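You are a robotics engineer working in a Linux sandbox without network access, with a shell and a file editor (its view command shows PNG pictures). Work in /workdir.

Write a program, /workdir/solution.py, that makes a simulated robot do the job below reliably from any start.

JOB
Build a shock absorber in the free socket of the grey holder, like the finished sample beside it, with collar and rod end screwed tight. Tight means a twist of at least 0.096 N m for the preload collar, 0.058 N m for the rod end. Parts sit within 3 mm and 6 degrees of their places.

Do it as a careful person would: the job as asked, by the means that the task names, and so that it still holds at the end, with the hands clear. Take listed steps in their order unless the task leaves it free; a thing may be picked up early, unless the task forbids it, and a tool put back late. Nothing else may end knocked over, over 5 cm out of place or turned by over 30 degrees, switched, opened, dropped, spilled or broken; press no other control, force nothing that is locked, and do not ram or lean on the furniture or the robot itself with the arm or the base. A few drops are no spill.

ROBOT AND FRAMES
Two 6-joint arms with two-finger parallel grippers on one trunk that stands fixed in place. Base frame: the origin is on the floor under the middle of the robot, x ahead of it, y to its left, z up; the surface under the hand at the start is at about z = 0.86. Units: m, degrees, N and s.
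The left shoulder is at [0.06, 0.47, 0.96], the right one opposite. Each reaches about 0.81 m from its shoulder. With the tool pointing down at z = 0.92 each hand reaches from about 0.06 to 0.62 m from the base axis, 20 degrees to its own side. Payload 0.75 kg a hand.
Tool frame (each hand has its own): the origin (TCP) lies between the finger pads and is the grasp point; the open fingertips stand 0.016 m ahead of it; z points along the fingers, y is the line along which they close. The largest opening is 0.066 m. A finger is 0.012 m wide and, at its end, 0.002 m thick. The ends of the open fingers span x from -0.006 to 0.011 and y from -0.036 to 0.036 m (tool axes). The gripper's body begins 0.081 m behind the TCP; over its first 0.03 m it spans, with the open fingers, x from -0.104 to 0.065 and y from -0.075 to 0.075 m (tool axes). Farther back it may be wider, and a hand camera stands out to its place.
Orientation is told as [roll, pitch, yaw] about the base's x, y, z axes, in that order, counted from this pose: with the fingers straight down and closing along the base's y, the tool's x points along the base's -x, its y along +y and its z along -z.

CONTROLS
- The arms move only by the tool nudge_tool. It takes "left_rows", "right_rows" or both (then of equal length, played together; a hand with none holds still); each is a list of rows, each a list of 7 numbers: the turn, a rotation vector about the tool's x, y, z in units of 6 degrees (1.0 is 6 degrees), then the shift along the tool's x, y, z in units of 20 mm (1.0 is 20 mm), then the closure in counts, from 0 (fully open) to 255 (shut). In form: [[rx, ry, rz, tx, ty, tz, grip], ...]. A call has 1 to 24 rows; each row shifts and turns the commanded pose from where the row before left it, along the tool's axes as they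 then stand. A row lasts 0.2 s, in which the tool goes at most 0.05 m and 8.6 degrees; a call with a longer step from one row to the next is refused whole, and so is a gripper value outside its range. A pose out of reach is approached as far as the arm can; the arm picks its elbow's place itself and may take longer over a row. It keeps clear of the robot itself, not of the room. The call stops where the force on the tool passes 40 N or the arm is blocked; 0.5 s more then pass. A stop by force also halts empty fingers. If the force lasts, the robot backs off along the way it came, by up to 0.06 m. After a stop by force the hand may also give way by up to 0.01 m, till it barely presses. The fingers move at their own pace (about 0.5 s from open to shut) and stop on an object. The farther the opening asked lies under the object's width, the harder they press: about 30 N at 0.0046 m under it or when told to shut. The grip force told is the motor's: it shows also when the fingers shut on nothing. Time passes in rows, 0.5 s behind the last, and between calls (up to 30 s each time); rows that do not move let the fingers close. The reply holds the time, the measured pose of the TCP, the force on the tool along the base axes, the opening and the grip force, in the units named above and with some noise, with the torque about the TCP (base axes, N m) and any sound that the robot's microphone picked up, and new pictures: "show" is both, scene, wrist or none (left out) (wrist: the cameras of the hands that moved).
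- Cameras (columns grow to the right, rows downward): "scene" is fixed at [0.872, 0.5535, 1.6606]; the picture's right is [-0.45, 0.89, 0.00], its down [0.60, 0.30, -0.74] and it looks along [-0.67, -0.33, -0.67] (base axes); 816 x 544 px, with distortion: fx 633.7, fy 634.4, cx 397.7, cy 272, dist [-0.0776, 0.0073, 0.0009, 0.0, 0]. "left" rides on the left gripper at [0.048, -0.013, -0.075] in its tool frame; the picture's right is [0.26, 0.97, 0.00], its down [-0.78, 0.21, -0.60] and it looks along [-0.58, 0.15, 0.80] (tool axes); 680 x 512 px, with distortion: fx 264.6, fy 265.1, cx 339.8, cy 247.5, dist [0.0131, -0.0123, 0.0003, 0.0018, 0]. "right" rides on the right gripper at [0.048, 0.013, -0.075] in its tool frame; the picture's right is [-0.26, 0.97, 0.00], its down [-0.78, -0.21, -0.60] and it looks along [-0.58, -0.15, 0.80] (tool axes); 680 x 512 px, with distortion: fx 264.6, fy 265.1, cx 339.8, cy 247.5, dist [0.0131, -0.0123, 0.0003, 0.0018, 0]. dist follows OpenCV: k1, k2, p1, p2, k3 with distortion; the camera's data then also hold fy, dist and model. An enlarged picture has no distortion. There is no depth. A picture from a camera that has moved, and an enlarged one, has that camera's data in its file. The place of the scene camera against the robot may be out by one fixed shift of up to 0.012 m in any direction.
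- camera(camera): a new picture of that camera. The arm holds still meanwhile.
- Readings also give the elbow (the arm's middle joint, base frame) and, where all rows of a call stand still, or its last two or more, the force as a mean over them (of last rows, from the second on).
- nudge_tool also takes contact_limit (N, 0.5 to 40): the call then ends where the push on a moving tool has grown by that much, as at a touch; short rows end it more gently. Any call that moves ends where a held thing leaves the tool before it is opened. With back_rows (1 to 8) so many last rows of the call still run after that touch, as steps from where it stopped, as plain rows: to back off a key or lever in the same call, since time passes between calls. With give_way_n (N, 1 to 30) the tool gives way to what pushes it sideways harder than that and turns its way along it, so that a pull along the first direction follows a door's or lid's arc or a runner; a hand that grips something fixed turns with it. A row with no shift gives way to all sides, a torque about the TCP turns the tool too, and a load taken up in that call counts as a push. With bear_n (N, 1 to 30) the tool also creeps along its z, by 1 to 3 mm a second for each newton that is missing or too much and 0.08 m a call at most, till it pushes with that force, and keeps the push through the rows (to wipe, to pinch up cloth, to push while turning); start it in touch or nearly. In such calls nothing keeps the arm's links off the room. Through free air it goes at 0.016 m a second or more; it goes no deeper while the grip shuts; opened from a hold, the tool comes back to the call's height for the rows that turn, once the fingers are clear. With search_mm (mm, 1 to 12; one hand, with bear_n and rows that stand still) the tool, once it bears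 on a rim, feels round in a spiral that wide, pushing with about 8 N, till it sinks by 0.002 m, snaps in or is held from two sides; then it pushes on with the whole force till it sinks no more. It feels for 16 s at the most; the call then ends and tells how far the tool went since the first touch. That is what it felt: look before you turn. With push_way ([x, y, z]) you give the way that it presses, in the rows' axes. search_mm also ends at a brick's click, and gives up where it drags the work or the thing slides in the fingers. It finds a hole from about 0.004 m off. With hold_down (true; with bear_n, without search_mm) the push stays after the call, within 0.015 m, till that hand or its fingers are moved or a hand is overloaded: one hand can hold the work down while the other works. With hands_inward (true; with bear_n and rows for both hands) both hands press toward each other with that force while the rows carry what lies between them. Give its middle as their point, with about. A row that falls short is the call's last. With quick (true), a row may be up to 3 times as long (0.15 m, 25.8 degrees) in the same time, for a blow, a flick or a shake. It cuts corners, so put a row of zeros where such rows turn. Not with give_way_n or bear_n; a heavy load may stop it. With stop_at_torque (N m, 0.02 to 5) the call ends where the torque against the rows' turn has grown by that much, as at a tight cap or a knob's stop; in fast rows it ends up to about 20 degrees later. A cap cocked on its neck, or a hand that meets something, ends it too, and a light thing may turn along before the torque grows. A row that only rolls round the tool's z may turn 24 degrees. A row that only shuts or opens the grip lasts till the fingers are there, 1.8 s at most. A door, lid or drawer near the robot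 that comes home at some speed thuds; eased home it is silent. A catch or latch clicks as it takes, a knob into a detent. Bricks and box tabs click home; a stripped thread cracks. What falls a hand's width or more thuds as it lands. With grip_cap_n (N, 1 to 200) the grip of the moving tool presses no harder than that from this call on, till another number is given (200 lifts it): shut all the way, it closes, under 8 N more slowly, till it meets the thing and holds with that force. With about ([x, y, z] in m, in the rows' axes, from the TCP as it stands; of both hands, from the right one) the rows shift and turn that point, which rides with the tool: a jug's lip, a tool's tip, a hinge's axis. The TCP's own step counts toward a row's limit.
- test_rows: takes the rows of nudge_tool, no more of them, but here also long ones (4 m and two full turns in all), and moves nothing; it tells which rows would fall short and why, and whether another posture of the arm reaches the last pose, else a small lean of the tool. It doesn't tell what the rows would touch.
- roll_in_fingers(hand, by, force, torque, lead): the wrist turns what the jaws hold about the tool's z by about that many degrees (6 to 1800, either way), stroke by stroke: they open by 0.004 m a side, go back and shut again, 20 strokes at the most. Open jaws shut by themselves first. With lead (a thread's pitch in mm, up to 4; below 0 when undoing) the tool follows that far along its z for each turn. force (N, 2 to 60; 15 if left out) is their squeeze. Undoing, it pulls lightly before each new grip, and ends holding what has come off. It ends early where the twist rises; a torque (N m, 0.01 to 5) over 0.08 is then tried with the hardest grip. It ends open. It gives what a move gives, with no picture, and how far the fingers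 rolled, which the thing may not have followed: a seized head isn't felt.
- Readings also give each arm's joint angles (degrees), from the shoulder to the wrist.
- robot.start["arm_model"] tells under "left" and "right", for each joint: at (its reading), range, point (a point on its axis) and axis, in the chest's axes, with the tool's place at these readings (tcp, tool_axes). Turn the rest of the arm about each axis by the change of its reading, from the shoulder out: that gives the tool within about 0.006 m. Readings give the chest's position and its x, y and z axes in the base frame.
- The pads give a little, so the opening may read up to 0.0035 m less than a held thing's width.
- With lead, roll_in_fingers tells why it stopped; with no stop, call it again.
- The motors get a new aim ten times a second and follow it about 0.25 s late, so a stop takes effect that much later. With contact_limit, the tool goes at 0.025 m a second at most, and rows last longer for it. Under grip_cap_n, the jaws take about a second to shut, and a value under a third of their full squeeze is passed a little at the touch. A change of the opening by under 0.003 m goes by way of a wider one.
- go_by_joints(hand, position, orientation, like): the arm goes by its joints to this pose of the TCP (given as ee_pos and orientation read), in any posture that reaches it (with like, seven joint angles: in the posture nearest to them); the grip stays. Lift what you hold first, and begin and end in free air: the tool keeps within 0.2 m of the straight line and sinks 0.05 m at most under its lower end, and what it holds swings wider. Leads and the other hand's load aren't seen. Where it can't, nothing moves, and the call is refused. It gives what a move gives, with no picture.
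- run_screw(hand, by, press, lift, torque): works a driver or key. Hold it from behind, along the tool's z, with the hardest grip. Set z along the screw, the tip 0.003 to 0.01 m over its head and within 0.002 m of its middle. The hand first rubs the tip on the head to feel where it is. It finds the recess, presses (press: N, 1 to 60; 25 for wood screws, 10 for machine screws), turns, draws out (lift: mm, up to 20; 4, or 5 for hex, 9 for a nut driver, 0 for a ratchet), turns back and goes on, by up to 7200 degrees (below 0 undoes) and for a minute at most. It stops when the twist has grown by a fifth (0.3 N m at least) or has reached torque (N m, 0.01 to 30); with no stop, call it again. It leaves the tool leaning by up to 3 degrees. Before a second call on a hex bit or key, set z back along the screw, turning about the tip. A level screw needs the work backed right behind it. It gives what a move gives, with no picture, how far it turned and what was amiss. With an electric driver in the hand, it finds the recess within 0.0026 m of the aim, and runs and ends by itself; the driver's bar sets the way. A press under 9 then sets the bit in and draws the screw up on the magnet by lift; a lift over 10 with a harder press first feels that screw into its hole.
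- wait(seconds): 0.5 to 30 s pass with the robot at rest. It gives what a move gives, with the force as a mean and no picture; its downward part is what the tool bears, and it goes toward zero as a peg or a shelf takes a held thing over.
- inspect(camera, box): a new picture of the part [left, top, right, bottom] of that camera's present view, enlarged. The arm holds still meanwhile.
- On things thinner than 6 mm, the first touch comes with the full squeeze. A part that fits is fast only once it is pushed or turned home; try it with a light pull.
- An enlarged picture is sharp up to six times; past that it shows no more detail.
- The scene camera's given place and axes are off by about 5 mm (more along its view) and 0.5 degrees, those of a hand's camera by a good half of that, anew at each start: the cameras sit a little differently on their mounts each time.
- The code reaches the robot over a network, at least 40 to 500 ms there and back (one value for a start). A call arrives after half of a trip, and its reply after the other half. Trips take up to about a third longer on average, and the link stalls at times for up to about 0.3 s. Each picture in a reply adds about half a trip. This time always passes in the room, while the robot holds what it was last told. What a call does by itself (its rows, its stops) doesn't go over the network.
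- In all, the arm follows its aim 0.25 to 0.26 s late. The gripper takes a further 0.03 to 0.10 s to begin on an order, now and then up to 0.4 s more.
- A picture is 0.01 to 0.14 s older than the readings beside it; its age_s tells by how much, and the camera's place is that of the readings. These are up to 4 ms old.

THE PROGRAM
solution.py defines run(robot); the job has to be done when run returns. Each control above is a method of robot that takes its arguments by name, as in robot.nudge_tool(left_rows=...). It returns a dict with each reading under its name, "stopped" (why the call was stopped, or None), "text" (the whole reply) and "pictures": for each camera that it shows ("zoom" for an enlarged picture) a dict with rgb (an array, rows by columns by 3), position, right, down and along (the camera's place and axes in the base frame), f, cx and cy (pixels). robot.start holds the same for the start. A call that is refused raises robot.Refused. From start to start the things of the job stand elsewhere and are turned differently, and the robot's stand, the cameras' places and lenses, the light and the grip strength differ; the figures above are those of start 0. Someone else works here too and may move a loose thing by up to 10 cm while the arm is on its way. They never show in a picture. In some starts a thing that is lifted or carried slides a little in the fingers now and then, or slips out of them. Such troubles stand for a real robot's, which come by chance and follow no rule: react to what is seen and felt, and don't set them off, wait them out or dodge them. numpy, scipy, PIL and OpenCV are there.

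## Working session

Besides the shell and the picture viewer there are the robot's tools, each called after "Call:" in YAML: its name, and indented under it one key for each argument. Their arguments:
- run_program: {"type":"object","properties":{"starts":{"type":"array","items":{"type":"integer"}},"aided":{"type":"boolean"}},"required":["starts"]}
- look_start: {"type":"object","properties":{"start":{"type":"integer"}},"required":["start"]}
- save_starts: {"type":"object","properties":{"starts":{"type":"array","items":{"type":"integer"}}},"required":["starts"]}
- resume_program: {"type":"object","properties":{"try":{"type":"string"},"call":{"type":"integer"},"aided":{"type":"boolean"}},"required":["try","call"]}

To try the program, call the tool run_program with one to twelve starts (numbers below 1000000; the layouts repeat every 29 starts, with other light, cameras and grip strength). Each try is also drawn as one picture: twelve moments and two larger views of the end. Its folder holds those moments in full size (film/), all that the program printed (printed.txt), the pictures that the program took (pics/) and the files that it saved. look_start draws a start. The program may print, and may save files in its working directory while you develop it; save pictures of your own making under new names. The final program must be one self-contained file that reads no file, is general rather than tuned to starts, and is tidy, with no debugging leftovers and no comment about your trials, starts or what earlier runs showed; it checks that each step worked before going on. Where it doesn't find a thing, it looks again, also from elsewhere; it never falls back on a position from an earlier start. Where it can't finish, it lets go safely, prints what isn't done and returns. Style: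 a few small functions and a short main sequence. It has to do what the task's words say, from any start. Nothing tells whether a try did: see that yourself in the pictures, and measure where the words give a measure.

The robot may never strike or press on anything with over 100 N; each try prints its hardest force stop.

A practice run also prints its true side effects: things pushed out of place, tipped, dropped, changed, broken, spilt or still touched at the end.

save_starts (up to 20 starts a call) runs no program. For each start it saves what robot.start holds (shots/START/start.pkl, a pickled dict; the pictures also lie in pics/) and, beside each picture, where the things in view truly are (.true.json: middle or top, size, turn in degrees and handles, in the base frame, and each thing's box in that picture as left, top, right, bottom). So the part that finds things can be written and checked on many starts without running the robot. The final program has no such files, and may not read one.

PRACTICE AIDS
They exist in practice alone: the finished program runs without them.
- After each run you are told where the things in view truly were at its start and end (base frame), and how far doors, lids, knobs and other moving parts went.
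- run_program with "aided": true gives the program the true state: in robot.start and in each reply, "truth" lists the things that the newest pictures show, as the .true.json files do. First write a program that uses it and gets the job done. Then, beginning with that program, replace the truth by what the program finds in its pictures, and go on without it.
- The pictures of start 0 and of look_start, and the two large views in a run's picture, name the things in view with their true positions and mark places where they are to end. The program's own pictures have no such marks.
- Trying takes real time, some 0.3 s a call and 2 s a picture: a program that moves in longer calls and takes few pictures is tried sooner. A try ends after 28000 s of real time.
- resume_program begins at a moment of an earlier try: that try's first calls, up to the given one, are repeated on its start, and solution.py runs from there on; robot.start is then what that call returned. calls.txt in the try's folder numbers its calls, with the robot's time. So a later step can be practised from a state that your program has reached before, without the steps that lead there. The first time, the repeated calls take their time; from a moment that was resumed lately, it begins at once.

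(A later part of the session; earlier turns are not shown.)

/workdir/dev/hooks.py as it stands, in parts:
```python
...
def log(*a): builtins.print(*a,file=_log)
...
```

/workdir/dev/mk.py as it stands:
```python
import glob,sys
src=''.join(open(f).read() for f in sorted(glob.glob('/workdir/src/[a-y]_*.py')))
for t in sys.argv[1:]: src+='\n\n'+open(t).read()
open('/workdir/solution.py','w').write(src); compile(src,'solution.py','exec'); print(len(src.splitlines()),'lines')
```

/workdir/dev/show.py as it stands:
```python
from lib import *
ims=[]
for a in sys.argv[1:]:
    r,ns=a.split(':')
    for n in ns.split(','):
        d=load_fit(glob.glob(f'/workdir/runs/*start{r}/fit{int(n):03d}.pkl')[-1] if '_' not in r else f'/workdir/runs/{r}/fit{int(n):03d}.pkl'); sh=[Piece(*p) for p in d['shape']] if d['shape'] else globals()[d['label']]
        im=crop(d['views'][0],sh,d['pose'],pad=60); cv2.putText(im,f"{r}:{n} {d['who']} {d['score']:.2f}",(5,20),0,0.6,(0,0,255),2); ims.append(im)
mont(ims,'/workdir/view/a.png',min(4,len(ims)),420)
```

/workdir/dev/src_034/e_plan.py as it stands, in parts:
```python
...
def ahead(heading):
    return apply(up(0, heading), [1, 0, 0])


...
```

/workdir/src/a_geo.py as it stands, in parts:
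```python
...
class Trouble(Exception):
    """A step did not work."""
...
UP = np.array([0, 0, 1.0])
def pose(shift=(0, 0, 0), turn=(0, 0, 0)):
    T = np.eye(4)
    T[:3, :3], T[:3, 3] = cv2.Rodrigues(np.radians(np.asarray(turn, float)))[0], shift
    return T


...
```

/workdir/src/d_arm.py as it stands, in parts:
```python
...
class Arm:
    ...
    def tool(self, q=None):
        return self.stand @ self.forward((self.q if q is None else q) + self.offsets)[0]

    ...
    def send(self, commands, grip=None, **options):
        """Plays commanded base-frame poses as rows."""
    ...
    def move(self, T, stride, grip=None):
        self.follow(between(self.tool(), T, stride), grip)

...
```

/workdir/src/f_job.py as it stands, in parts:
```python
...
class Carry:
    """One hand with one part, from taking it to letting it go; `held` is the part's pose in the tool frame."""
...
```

```bash
cd /workdir; cut -c1-230 runs/035_start163/log.txt | awk '/plan_way/{n++; if(n>3&&n<24)next}1' | head -120
```

```text
== saved before_body at call 143 real 247 cpu 1
route 12 rows least room 59 ends 65 73
travel err [ 0.1 -0.9 -2. ] r n=144 t=223 corner [-230.6 -194.1  286.1] F [-0.8, -3.7, -2.8] open 65.9 q [ 80 -11  88 -29  97  66]
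  fit071 sight HOLDER 0.71 off [-0.2  0.1  0.3  0.  -0.  -0. ] at [-0.2  0.1  0.3]
learn right offsets [-0.   0.2 -1.2  3.1 -1.5 -0.7] origin [425.2  28.5 862.    0.4   0.3   1. ]
likely_places shock body [[32, -302], [-100, 26], [-32, 27], [68, -230]]
  fit072 spot BODY 0.17 off [-3.9 -6.9 -0.9  0.1 -0.1 -1.1] at [  30.9 -309.4   -0.9]
  fit073 spot BODY 0.17 off [13.7 15.8 -0.2  0.   0.  -8.1] at [-80.1  32.5  -0.2]
  fit074 spot BODY 0.17 off [  7.4 -16.5   0.9  -0.2  -0.1   0.3] at [-34.1   9.    0.9]
likely_places shock body [[79, -315], [-72, 55], [6, 44], [106, -238]]
  fit075 spot body@70 0.26 off [-15.5   6.4   0.3   2.2   3.8  -1.3] at [-55.2  53.    0.3]
  fit076 spot body@70 0.40 off [-2.9  5.2  3.4  3.9  0.1  2.3] at [10.2 47.6  3.4]
  fit077 spot body@70 0.22 off [-20.    6.8   0.   -0.1   2.2   0. ] at [-178.8 -121.9    0. ]
likely_places shock body [[87, -317], [-67, 60], [13, 46], [113, -238]]
  fit078 spot body@80 0.23 off [-0.7 15.9  1.4  3.2  1.1  1.8] at [-50.8  60.    1.4]
  fit079 spot body@80 0.51 off [-5.9  8.9  0.3 -0.5  2.5  1.9] at [18.3 55.6  0.3]
likely_places shock body [[97, -318], [-62, 68], [21, 51], [123, -238]]
  fit080 spot body@91 0.77 off [-6.5  9.4  0.8 -0.9  1.6  2.6] at [23.9 62.2  0.8]
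likely_places shock body [[84, -315], [-67, 60], [11, 46], [113, -238]]
  fit081 spot body@105 0.34 off [19.6 -0.6  2.8 -0.9 -0.  -0.7] at [-47.2  62.6   2.8]
  fit082 spot body@105 0.58 off [ 3.6 18.6 -6.   1.6 -1.1 -1.2] at [23.7 60.  -6. ]
likely_places preload collar [[-93, -22], [107, -153], [-66, 83]]
  fit083 spot COLLAR 0.70 off [-0.2  0.6 -0.6 -0.1  0.1 -0.8] at [-93.3 -21.3  -0.6]
likely_places bump stop [[129, 264]]
likely_places bump stop [[127, 262]]
likely_places shock spring [[-178, -143], [89, -318]]
  fit084 spot SPRING 0.27 off [ 2.   7.4  0.2  0.  -0.1 -1.8] at [-183.1 -137.6    0.2]
likely_places shock spring [[-170, -143], [89, -318], [206, -360], [-61, 105]]
  fit085 spot spring@90 0.56 off [-7.5  0.2  4.1  1.2  1.4 -2. ] at [-171.9 -135.8    4.1]
likely_places spring cup [[-25, 137], [3, -91], [109, -373], [86, -100]]
  fit086 spot CUP 0.55 off [ 1.4 -3.8  0.2  0.  -0.   1.2] at [-24.  133.1   0.2]
likely_places rod end [[-81, -170], [88, -275], [140, -286], [-32, -93]]
  fit087 spot ROD_END 0.69 off [ 0.9 -1.8  0.4  0.1 -0.1 -0.5] at [ -78.9 -170.7    0.4]
likely_places rod end [[-68, -170], [88, -275], [152, -289], [115, -280]]
  fit088 spot end@96 0.27 off [1.2 1.4 0.1 0.8 2.6 2.5] at [ -67.6 -168.1    0.1]
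  fit089 spot end@96 0.32 off [16.6  0.9 -1.2  0.8 -3.9  3.1] at [40.6 51.6 -1.2]
  fit090 spot end@96 0.29 off [ 5.7 -0.8 -0.5  1.2  1.   5.6] at [  1.7 106.   -0.5]
route 12 rows least room 59 ends 73 63
route 12 rows least room 57 ends 64 73
travel err [ 1.1  0.4 -1. ] l n=168 t=239 corner [-218.7  156.3  286.7] F [-0.1, 4.2, -3.8] open 66.1 q [ 80 -11  86 -29  94  64]
  fit091 sight HOLDER 0.63 off [-0.  -0.3 -0.4 -0.  -0.1 -0. ] at [-0.  -0.3 -0.4]
learn left offsets [-0.  -0.4  0.1  3.   0.8  1.3] origin [415.7  10.9 861.    0.2   0.1  -1.1]
likely_places bump stop [[174, 10], [-95, -25], [89, 261]]
likely_places bump stop [[172, 10], [-98, -25], [87, 261]]
route 12 rows least room 59 ends 73 63
route 16 rows least room 65 ends 65 71
travel err [0.7 0.8 0. ] r n=173 t=247 corner [-102.  -354.3  269.8] F [0.7, 0.0, 2.9] open 65.9 q [ 11 -26 106  23  79 -49]
  fit092 sight HOLDER 0.73 off [-5.2  1.6  1.1 -0.1 -0.1  0.7] at [-5.2  1.6  1.1]
learn right offsets [-0.  -0.1 -0.5  3.1 -2.3 -0.4] origin [423.9  29.6 861.8   0.4   0.2   1.2]
likely_places bump stop [[-177, -29], [185, -66], [-89, -25]]
  fit093 spot STOP 0.81 off [ 1.  -2.4  0.7 -0.   0.   1.3] at [-176.   -30.9    0.7]
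likely_places bump stop [[-175, -31], [185, -68], [-89, -28]]
  fit094 spot stop@90 0.54 off [ 2.2  1.5  0.8 -0.  -1.7 -0. ] at [-176.1  -29.     0.8]
plan_way --- shock body tilt 91 left lean -31 take -48 put -90 margin -71 score -225 [array([ 23.9,  62.2, -48.4])]
plan_way --- shock body tilt 91 left lean 15 take -48 put -165 margin -2 score -20 [array([ 23.9,  62.2, -48.4]), array([-140.,  160., -165.])]
plan_way --- shock body tilt 91 left lean -36 take -165 put -90 margin 15 score 21 [array([-140.,  160., -165.])]
plan_way --- shock body tilt 91 left lean -25 take 132 put -15 margin 4 score -26 [array([ 23.9,  62.2, -48.4]), array([-140.,  160.,  165.])]
plan_way --- shock body tilt 91 left lean -36 take 165 put -90 margin 15 score -41 [array([-140.,  160.,  165.])]
route 16 rows least room 63 ends 71 63
route 17 rows least room 11 ends 64 11
travel err [-0.3  1.9 -1.1] l n=180 t=259 corner [14.6 74.3 39.7] F [-6.1, 5.7, 0.2] open 66.1 q [46 30 75 -2 60 -5]
  fit095 find body@91 0.61 off [-0.7  1.  -0.1 -0.7  0.4 -1.3] at [24.2 63.4 -0.1]
  fit096 find body@91 0.56 off [-0.3 -0.2  0.1 -0.3  0.3  0. ] at [23.9 63.4  0. ]
sink True err [ 0.9 -1.4  0.3] l n=186 t=264 corner [27.6 59.1  6.1] F [1.2, -2.1, 2.1] open 37.1 q [46 35 74 -2 55 -6]
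settle err [ 0.7 -0.4 -0.7]
  fit097 check body@91 0.68 off [0.1 0.4 0.5 2.1 0.2 0.1] at [24.7 62.2 35.8]
check held [  15.     0.3   18.8    1.7 -163.2    1.1] open 18.4
route 8 rows least room 18 ends -1 39
travel err [ 2.1 -1.7  7.2] l n=191 t=273 corner [-137.   153.9   41.6] F [0.2, -0.4, 1.9] open 18.4 q [ 50   2 118   8  46 -34]
  fit098 check body@91 0.72 off [ 0.7 -0.2 -1.7  0.6 -1.7  0.5] at [-137.8  157.5   35.4]
check held [  14.8    0.2   20.6    1.2 -164.9    2. ] open 18.4
sink True err [0.3 0.2 0.7] l n=200 t=282 corner [-138.8  156.4    4.7] F [0.1, -0.6, 2.8] open 18.4 q [ 50   6 120   9  41 -36]
route 11 rows least room 27 ends 22 31
travel err [-2.2  2.2 -1.4] l n=203 t=288 corner [-148.   183.7   45.8] F [-4.8, 5.9, -0.9] open 66.1 q [ 59  29  84 -13 101 -18]
  fit099 find body@91 0.60 off [-0.8  0.7 -0.9  1.8  1.3  0.5] at [-139.5  161.    -0.9]
  fit100 find body@91 0.65 off [-0.   0.1  0.1 -0.3 -0.   0. ] at [-139.4  161.    -0.8]
sink True err [ 0.4  3.  -0.2] l n=208 t=292 corner [-140.3  168.4   11.2] F [-1.2, 4.0, 2.0] open 37.1 q [ 59  35  82 -13  98 -17]
settle err [-0.9  0.3 -2.6]
   >> 212 nudge_tool stopped in row 5 (left hand): the held thing left the tool; the commanded pose is now the measured one []
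!! TROUBLE in send : stopped in row 5 (left hand): the held thing left the tool; the commanded pose is now the measured one
route 18 rows least room 39 ends 39 63
route 12 rows least room 58 ends 66 73
travel err [ 0.7 -0.6 -6.2] r n=216 t=310 corner [-228.  -194.   282.7] F [-0.9, -3.3, -3.2] open 65.9 q [ 80 -11  88 -29  96  66]
  fit101 sight HOLDER 0.71 off [ 2.   1.1 -0.4  0.3  0.  -0.1] at [ 2.   1.1 -0.4]
learn right offsets [-0.  -0.1 -0.5  3.1 -2.2 -0.5] origin [425.8  30.4 861.4   0.6   0.2   1.1]
likely_places shock body [[34, -301], [-95, 26], [-161, 105], [-194, -147]]
  fit102 spot BODY 0.19 off [  1.  -10.1  -1.    0.3  -0.    0.5] at [  29.4 -310.4   -1. ]
  fit103 spot BODY 0.15 off [ 0.7  7.9 -0.9  0.  -0.1  4.8] at [-94.6  34.2  -0.9]
  fit104 spot BODY 0.14 off [ 4.7 -8.2  0.2  0.   0.  -8.6] at [-154.1   98.9    0.2]
likely_places shock body [[78, -314], [-57, 56], [-143, 152], [105, -237]]
  fit105 spot body@70 0.18 off [-14.7   0.2   1.3   3.1   0.4   1. ] at [-54.7  70.1   1.3]
  fit106 spot body@70 0.33 off [-10.    3.1   1.6   2.4  -0.1   1.1] at [-138.3  161.6    1.6]
  fit107 spot body@70 0.10 off [-22.5   7.9   0.2  -0.1  -1.   -0. ] at [-102.7  -19.8    0.2]
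likely_places shock body [[86, -317], [-52, 61], [-140, 160], [115, -240]]
  fit108 spot body@80 0.27 off [-0.4  2.3 -0.3  5.1 -1.2 -0.7] at [-49.8  60.8  -0.3]
  fit109 spot body@80 0.26 off [18.4  3.3  3.5 -0.2  0.2  0.4] at [-138.   141.2    3.5]
  fit110 spot body@80 0.10 off [-1.6 -9.7  0.3  0.1 -1.5  0.7] at [-99.2 -39.6   0.3]
likely_places shock body [[96, -320], [-45, 65], [-138, 170], [125, -240]]
  fit111 spot body@91 0.76 off [9.6 6.6 1.  0.  0.8 1.9] at [-130.5  160.4    1. ]
likely_places shock body [[86, -317], [-52, 61], [-140, 157], [112, -238]]
  fit112 spot body@105 0.22 off [ 8.1  1.3  1.9 -1.4 -2.6  1.1] at [-44.1  62.2   1.9]
  fit113 spot body@105 0.31 off [ 8.5 -4.5 -0.5 -2.6 -0.3  1.8] at [-134.6  164.9   -0.5]
  fit114 spot body@105 0.29 off [ 29.4 -17.6   0.6  -5.9  -0.4   2.5] at [-54.7 112.3   0.6]
plan_way --- shock body tilt 91 left lean -36 take -85 put -90 margin 15 score 18 [array([-130.5,  160.4,  -85.1])]
route 12 rows least room 59 ends 73 63
route 20 rows least room 32 ends 64 32
travel err [-1.3 -0.3 -2.2] l n=234 t=326 corner [-133.8  182.3   44.9] F [-4.3, 6.5, -0.5] open 65.9 q [ 60  29  85 -18  99 -25]
  fit115 find body@91 0.61 off [-0.5 -0.8 -1.1  1.8  1.4  0.5] at [-131.4  160.9   -1.1]
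  fit116 find body@91 0.66 off [-0.1  0.3  0.  -0.1 -0.1 -0. ] at [-131.2  161.    -1.1]
sink True err [ 0.8  0.6 -1.6] l n=240 t=330 corner [-131.   166.2    9.5] F [-2.2, 3.0, 0.5] open 36.9 q [ 61  34  83 -18  95 -24]
settle err [ 0.8  0.6 -1.6]
  fit117 check body@91 0.68 off [ 0.   0.2 -0.1  0.9  0.4 -0.2] at [-130.3  161.    35.1]
check held [ -0.8   0.4  20.9   1.8 146.2  -2.9] open 18.4
route 22 rows least room 30 ends 40 30
travel err [ 2.2 -1.1  6.3] l n=244 t=341 corner [  2.4  58.5 103.6] F [1.4, 0.3, 2.0] open 18.2 q [  31   21   95   64   53 -102]
  fit118 check BODY 0.75 off [ 2.9 -0.4 -1.3  0.2 -1.2  8.9] at [ 3.4 55.7 48. ]
check held [  54.9   -0.    48.   -33.7 -120.2   18. ] open 18.2
  fit119 sight HOLDER 0.61 off [-1.1  0.2  0.6  0.  -0.4 -0.1] at [-1.1  0.2  0.6]
learn left offsets [-0.  -0.2  0.1  3.   0.7  1.3] origin [414.8  11.2 860.3   0.2  -0.2  -1.2]
  fit120 check BODY 0.74 off [ 0.1 -0.2  0.  -0.3 -0.3 -0.1] at [ 1.4 -0.7 31.6]
```

View /workdir/runs/035_start163/film.png

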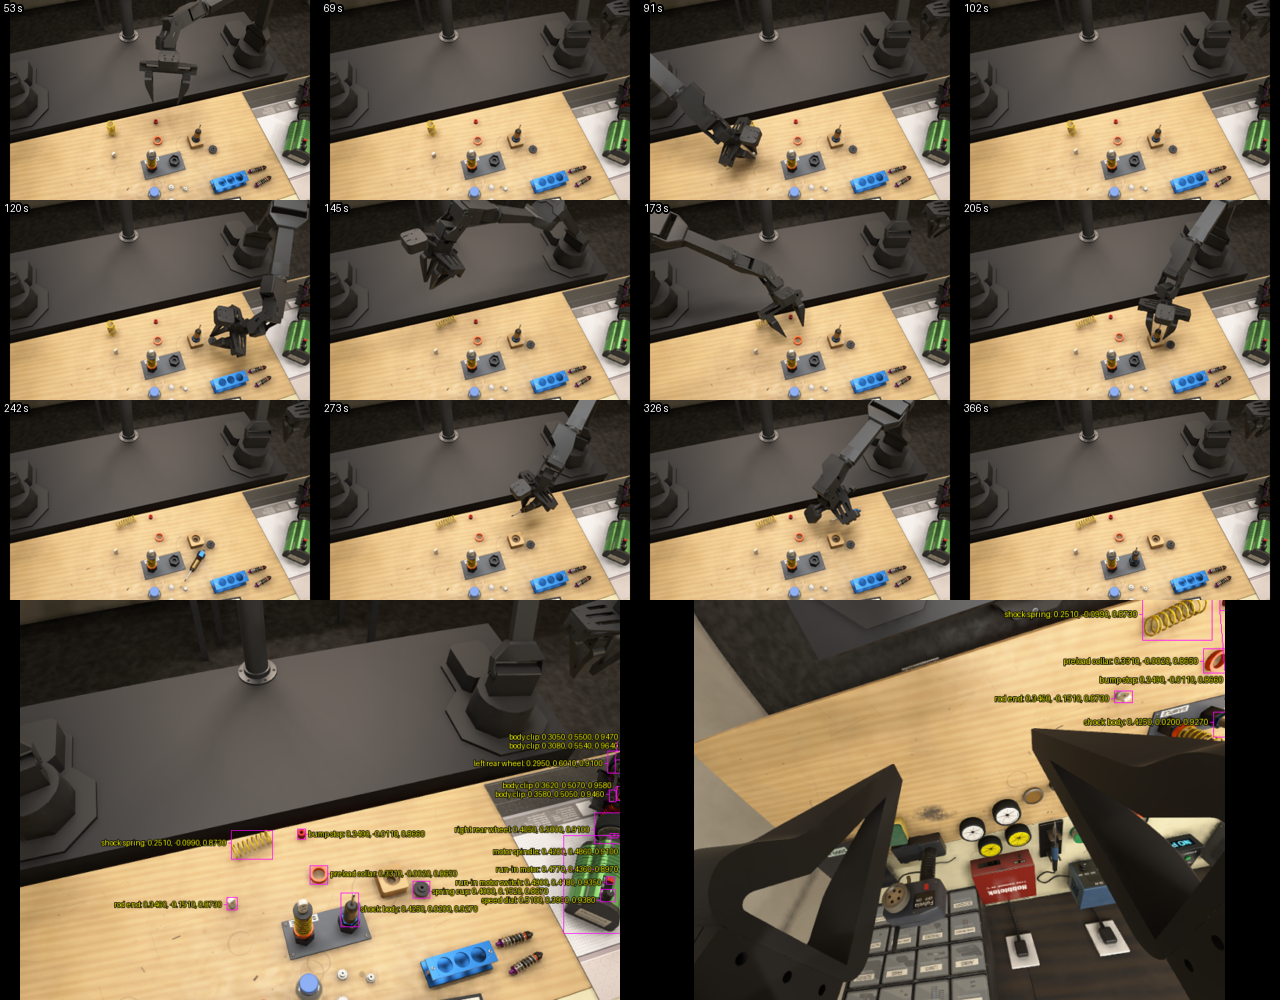

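```bash
cd /workdir; grep plan_way runs/035_start163/log.txt | cut -c1-200 | head -25; sed -n '/fit120/,$p' runs/035_start163/log.txt | cut -c1-200; cd dev; python3 show.py 035_start163:95,96,98,99,100,116,117,118
```

```text
plan_way --- shock body tilt 91 left lean -31 take -48 put -90 margin -71 score -225 [array([ 23.9,  62.2, -48.4])]
plan_way --- shock body tilt 91 left lean 15 take -48 put -165 margin -2 score -20 [array([ 23.9,  62.2, -48.4]), array([-140.,  160., -165.])]
plan_way --- shock body tilt 91 left lean -36 take -165 put -90 margin 15 score 21 [array([-140.,  160., -165.])]
plan_way --- shock body tilt 91 left lean 15 take -48 put -135 margin -2 score -17 [array([ 23.9,  62.2, -48.4]), array([-140.,  160., -135.])]
plan_way --- shock body tilt 91 left lean -36 take -135 put -90 margin 15 score 22 [array([-140.,  160., -135.])]
plan_way --- shock body tilt 91 left lean 15 take -48 put -105 margin -2 score -15 [array([ 23.9,  62.2, -48.4]), array([-140.,  160., -105.])]
plan_way --- shock body tilt 91 left lean -36 take -105 put -90 margin 15 score 23 [array([-140.,  160., -105.])]
plan_way --- shock body tilt 91 left lean 15 take -48 put -75 margin -2 score -14 [array([ 23.9,  62.2, -48.4]), array([-140.,  160.,  -75.])]
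plan_way --- shock body tilt 91 left lean -36 take -75 put -90 margin 15 score 25 [array([-140.,  160.,  -75.])]
plan_way --- shock body tilt 91 left lean 15 take -48 put -45 margin -2 score -14 [array([ 23.9,  62.2, -48.4]), array([-140.,  160.,  -45.])]
plan_way --- shock body tilt 91 left lean -31 take -45 put -90 margin 0 score -10 [array([-140.,  160.,  -45.])]
plan_way --- shock body tilt 91 left lean 15 take -48 put -15 margin -2 score -15 [array([ 23.9,  62.2, -48.4]), array([-140.,  160.,  -15.])]
plan_way --- shock body tilt 91 left lean -36 take -15 put -90 margin 2 score -5 [array([-140.,  160.,  -15.])]
plan_way --- shock body tilt 91 left lean 15 take -48 put 15 margin -2 score -16 [array([ 23.9,  62.2, -48.4]), array([-140.,  160.,   15.])]
plan_way --- shock body tilt 91 left lean -36 take 15 put -90 margin 15 score 23 [array([-140.,  160.,   15.])]
plan_way --- shock body tilt 91 left lean 15 take -48 put 45 margin -2 score -17 [array([ 23.9,  62.2, -48.4]), array([-140.,  160.,   45.])]
plan_way --- shock body tilt 91 left lean -36 take 45 put -90 margin 15 score 22 [array([-140.,  160.,   45.])]
plan_way --- shock body tilt 91 left lean -35 take 132 put -105 margin 6 score -22 [array([ 23.9,  62.2, -48.4]), array([-140.,  160.,   75.])]
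plan_way --- shock body tilt 91 left lean -36 take 75 put -90 margin 15 score 20 [array([-140.,  160.,   75.])]
plan_way --- shock body tilt 91 left lean -35 take 132 put -75 margin 6 score -21 [array([ 23.9,  62.2, -48.4]), array([-140.,  160.,  105.])]
plan_way --- shock body tilt 91 left lean -31 take 105 put -90 margin 15 score 18 [array([-140.,  160.,  105.])]
plan_way --- shock body tilt 91 left lean -25 take 132 put -45 margin 4 score -25 [array([ 23.9,  62.2, -48.4]), array([-140.,  160.,  135.])]
plan_way --- shock body tilt 91 left lean -31 take 135 put -90 margin 7 score -26 [array([-140.,  160.,  135.])]
plan_way --- shock body tilt 91 left lean -25 take 132 put -15 margin 4 score -26 [array([ 23.9,  62.2, -48.4]), array([-140.,  160.,  165.])]
plan_way --- shock body tilt 91 left lean -36 take 165 put -90 margin 15 score -41 [array([-140.,  160.,  165.])]
  fit120 check BODY 0.74 off [ 0.1 -0.2  0.  -0.3 -0.3 -0.1] at [ 1.4 -0.7 31.6]
check held [  54.7   -0.1   48.2  -33.7 -120.5   17.8] open 18.2
  fit121 find_axis HOLDER 0.64 off [ 0.3  0.7  0.7  0.2  0.1 -0.1] at [0.3 0.7 0.7]
sink True err [ 0.4 -0.  -0.1] l n=253 t=349 corner [-0.   1.7 70.7] F [0.8, 1.2, 2.6] open 18.2 q [ 38  28  88  63  47 -99]
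settle err [ 0.4 -0.1  2.4]
sink True err [ 0.2 -0.  -2.8] l n=258 t=355 corner [-0.6  1.9 61.4] F [-1.0, -0.2, 2.1] open 18.2 q [  38   29   89   65   46 -102]
sink True err [ 0.3  0.  -0.1] l n=259 t=356 corner [-0.3  1.7 56.2] F [1.3, -0.5, 2.3] open 18.2 q [  38   30   89   65   46 -102]
  fit122 check BODY 0.75 off [-0.2 -0.2 -0.1  0.2  0.4  1. ] at [0.5 0.8 0.6]
check held [  54.8   -0.4   48.1  -34.7 -119.9   18.4] open 18.2
lower True
  fit123 seated BODY 0.68 off [ -0.   -0.2  -0.4   0.2   0.  -15.5] at [0.1 0.5 0.3]
seated shock body [ -0.1  -0.2  -0.4   0.2  -0.  -45.5]
route 24 rows least room 8 ends 8 63
```

View /workdir/view/a.png

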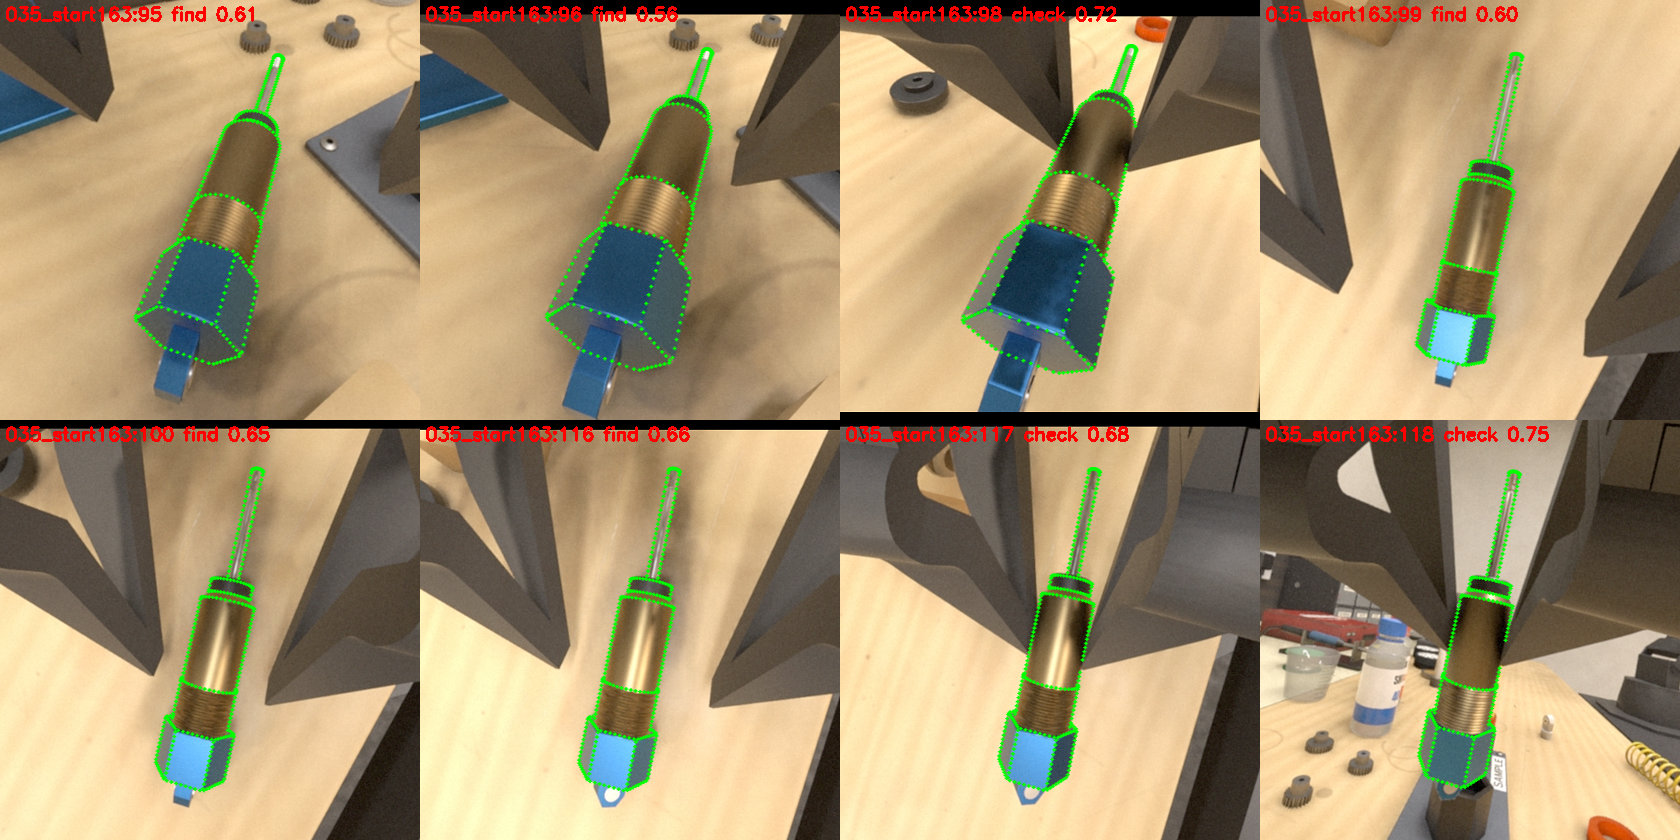

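```bash
cd /workdir; grep -l "left the tool\|not in the hand" runs/*/log.txt; for f in $(grep -l "left the tool\|not in the hand" runs/*/log.txt); do echo == $f; grep -B4 -m2 "left the tool\|not in the hand" $f | cut -c1-170; done | head -70; cat dev/sl.py
```

```text
runs/021_start53/log.txt
runs/025_start128/log.txt
runs/028_start143/log.txt
runs/028_start149/log.txt
runs/028_start152/log.txt
runs/028_start162/log.txt
runs/028_start169/log.txt
runs/029_start149/log.txt
runs/035_start163/log.txt
== runs/021_start53/log.txt
     sink [-27.09 -26.84   0.53] lag 2.4 [-3.7, -3.1, 1.8]
     settle [-27.09 -26.84   0.53]
     settle [-6.46 -9.73 21.59]
t=126.3 gripped corner [-168.34 -257.4    33.05] F [-2.6, -2.1, 1.2] M [0.02, -0.04, 0.03] open 0.3 grip 0.0 
!! TROUBLE the preload collar is not in the hand
--
     sink [-18.73 -22.74   0.4 ] lag 2.2 [-1.5, -1.4, 2.6]
     settle [-18.73 -22.74   0.4 ]
     settle [-4.89 -7.43 14.31]
t=156.9 gripped corner [-167.81 -258.45   23.83] F [-0.1, -1.9, -0.1] M [0.01, -0.01, 0.0] open 0.0 grip 0.0 
!! TROUBLE the preload collar is not in the hand
== runs/025_start128/log.txt
turn -36>-100 STUCK tq [0.09, 0.08, 0.21] idle -0.04 off [-0.8 -0.1 -0.8]
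  fit120 find_axis BUILD 0.55 off [-0.7 -1.2 -0.4 -0.3 -0.  -0.2] at [-0.8 -0.9 -0.3]
  fit121 seated ROD_END 0.92 off [-0.2 -0.1 -0.   0.1  0.2 -6.4] at [ -0.7  -0.5 118.1]
seated rod end [ -0.1   0.2 118.4   0.2   0.1 -96.4]
   >> 604 nudge_tool stopped in row 4 (left hand): the held thing left the tool; the commanded pose is now the measured one []
!! TROUBLE in send : stopped in row 4 (left hand): the held thing left the tool; the commanded pose is now the measured one
== runs/028_start143/log.txt
  fit120 find_axis BUILD 0.63 off [ 0.1 -0.7 -0.1 -0.4  0.1  0.1] at [ 0.3 -1.2 -0.7]
  fit121 seated ROD_END 0.92 off [ 0.1 -0.   0.4  0.9 -0.5 -2.2] at [  0.2   0.3 118.1]
seated rod end [  0.1  -0.1 118.8   0.8  -0.7 -32.2]
turn -32>-95  tq [0.03, -0.0, -0.01] idle -0.01 off [ 0.6  2.1 -0.5]
   >> 652 nudge_tool stopped in row 6 (left hand): the held thing left the tool; the commanded pose is now the measured one []
!! TROUBLE in send : stopped in row 6 (left hand): the held thing left the tool; the commanded pose is now the measured one
== runs/028_start149/log.txt
  fit032 find COLLAR 0.77 off [-1.9 -0.1 -1.4 -0.1 -0.   1.7] at [ -42.7 -146.    -1.4]
  fit033 find COLLAR 0.94 off [-0.5  0.3  0.1 -0.   0.1  0.6] at [ -43.2 -145.7   -1.3]
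sink True err [-0.2  0.4  0.1] l n=90 t=121 corner [ -43.  -145.5    1.8] F [1.0, -1.3, 2.1] open 48.1 q [ 69  60  41 -51  52  72]
settle err [-0.2  0.4  0.1]
!! TROUBLE in check : the preload collar is not in the hand
== runs/028_start152/log.txt
  fit021 find BODY 0.78 off [-1.7  0.1 -0.9 -0.2  0.1 -0.3] at [-51.1  89.3  -0.9]
  fit022 find BODY 0.73 off [ 0.4 -0.3 -0.5 -0.   0.   0.6] at [-50.7  89.   -1.3]
sink True err [-0.1 -0.3 -0.5] l n=51 t=82 corner [-48.1  85.8  53.1] F [1.4, -0.3, 2.4] open 37.1 q [ 50  10 108   0  29  -2]
settle err [-0.1 -0.3 -0.5]
   >> 53 nudge_tool stopped in row 5 (left hand): the held thing left the tool; the commanded pose is now the measured one []
!! TROUBLE in send : stopped in row 5 (left hand): the held thing left the tool; the commanded pose is now the measured one
== runs/028_start162/log.txt
  fit039 find_axis BUILD 0.84 off [ 0.4 -0.3 -0.2 -0.1 -0.1  0.1] at [ 0.4 -0.3 -0.2]
sink True err [-0.2 -1.  -4.2] r n=106 t=188 corner [ 1.9 -0.5 65.9] F [-1.5, -2.7, 1.5] open 29.0 q [ 56  38  72 -64  57  95]
settle err [-0.  -0.3 -2.1]
sink True err [ 0.1 -0.3 -0.8] r n=109 t=193 corner [ 2.3  0.2 62.8] F [-2.7, -2.2, 1.8] open 29.0 q [ 56  39  72 -65  57  96]
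   >> 112 nudge_tool stopped in row 2 (right hand): the held thing left the tool; the commanded pose is now the measured one []
!! TROUBLE in send : stopped in row 2 (right hand): the held thing left the tool; the commanded pose is now the measured one
== runs/028_start169/log.txt
turn 0>-67 STUCK tq [0.2, 0.01, 0.22] idle 0.01 off [ 1.6 -1.9  0.9]
  fit100 find_axis BUILD 0.63 off [ 0.1 -0.   0.1 -0.1  0.   0.3] at [-0.7  2.  -1.5]
  fit101 seated COLLAR 0.79 off [ 0.3 -0.4 -0.1 -0.5 -0.3  1.8] at [ 0.   1.2 35.3]
seated preload collar [ 0.3 -0.4 36.8 -0.5 -0.3  1.8]
   >> 534 nudge_tool stopped in row 6 (left hand): the held thing left the tool; the commanded pose is now the measured one []
!! TROUBLE in send : stopped in row 6 (left hand): the held thing left the tool; the commanded pose is now the measured one
== runs/029_start149/log.txt
  fit049 find COLLAR 0.69 off [ 6.1  6.5  1.  -0.  -0.  -2.9] at [-133.9   26.5    1. ]
  fit050 find COLLAR 0.72 off [ 0.6 -0.3  0.1 -0.  -0.   0.4] at [-133.3   26.1    1.1]
sink True err [1.4 0.2 0.3] l n=142 t=178 corner [-131.7   25.9    4.4] F [1.7, -0.6, 2.7] open 48.1 q [ 58  19 106   0  25   0]
settle err [-0.5 -0.3 -0.1]
!! TROUBLE in check : the preload collar is not in the hand
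--
  fit053 find COLLAR 0.66 off [ 4.4  2.9  1.2 -0.   0.   0.2] at [-134.4   19.4    1.2]
  fit054 find COLLAR 0.73 off [ 0.4 -0.1 -0.2 -0.1 -0.   0.3] at [-134.    19.2    1. ]
sink True err [ 0.4 -0.4  0.1] l n=161 t=210 corner [-133.4   18.4    4.1] F [-0.1, -0.4, 2.3] open 47.8 q [ 58  20 104  -1  26   0]
settle err [ 0.4 -0.4  0.1]
!! TROUBLE in check : the preload collar is not in the hand
== runs/035_start163/log.txt
  fit099 find body@91 0.60 off [-0.8  0.7 -0.9  1.8  1.3  0.5] at [-139.5  161.    -0.9]
  fit100 find body@91 0.65 off [-0.   0.1  0.1 -0.3 -0.   0. ] at [-139.4  161.    -0.8]
sink True err [ 0.4  3.  -0.2] l n=208 t=292 corner [-140.3  168.4   11.2] F [-1.2, 4.0, 2.0] open 37.1 q [ 59  35  82 -13  98 -17]
settle err [-0.9  0.3 -2.6]
import re,glob,sys,numpy as np
for f in sorted(sum((glob.glob(f'/workdir/runs/{p}/log.txt') for p in sys.argv[1:]),[])):
    cur=None; last=None; k=0; ev=[]
    for l in open(f):
        if l.startswith('== saved'): cur=l.split()[2][7:]
        if l.startswith('plan_way'): k=0
        m=re.match(r'\s+fit(\d+) check (\w+) (\S+) off \[(.*?)\] at \[(.*?)\]',l)
        if m and float(m[3])<0.5: ev.append(f"{cur[:3]}{m[1]}:{m[3]}")
        m=re.match(r'check held \[(.*?)\] open (\S+)',l)
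        if m:
            x=np.array(m[1].split(),float); k+=1
            if k>1 and last is not None and np.linalg.norm(x[:3]-last[:3])>2.5: ev.append(f"{cur}#{k} d={np.round(x[:3]-last[:3],0)} o{m[2]}")
            last=x
        if l.startswith('lower False'): ev.append(cur+':noGo')
        if l.startswith('!!'): ev.append(l[14:60].strip())
    print(f[14:-8].replace('start',''),' '.join(ev))
```

```bash
cd /workdir; cat > dev/dropper.py <<'EOF'
import random
_chk=Carry.check; _gone=set()
def _drop(s,*a):
    name=s.part.name
    if name not in _gone:
        _gone.add(name); rnd=random.Random(str(s.source.round(1))); arm=s.arm; r=rnd.uniform(4,12); t=rnd.uniform(0,360)
        arm.move(pose(r*ahead(t)-rnd.uniform(0,8)*UP)@arm.tool(),10)
        arm.send([arm.command@pose((0,rnd.uniform(-4,4),0))],arm.opening+8); arm.grip=0
        log('!! DROPPED',name); raise Trouble('test drop')
    return _chk(s,*a)
Carry.check=_drop
EOF
python3 dev/mk.py dev/hooks.py dev/dropper.py; python3 dev/mock.py 3
```

```text
1344 lines
trouble: test drop
trouble: test drop
trouble: test drop
trouble: test drop
trouble: test drop
trouble: test drop
The shock absorber is built, with collar and rod end tight.
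calls 560 robot time 679 cpu 32
```

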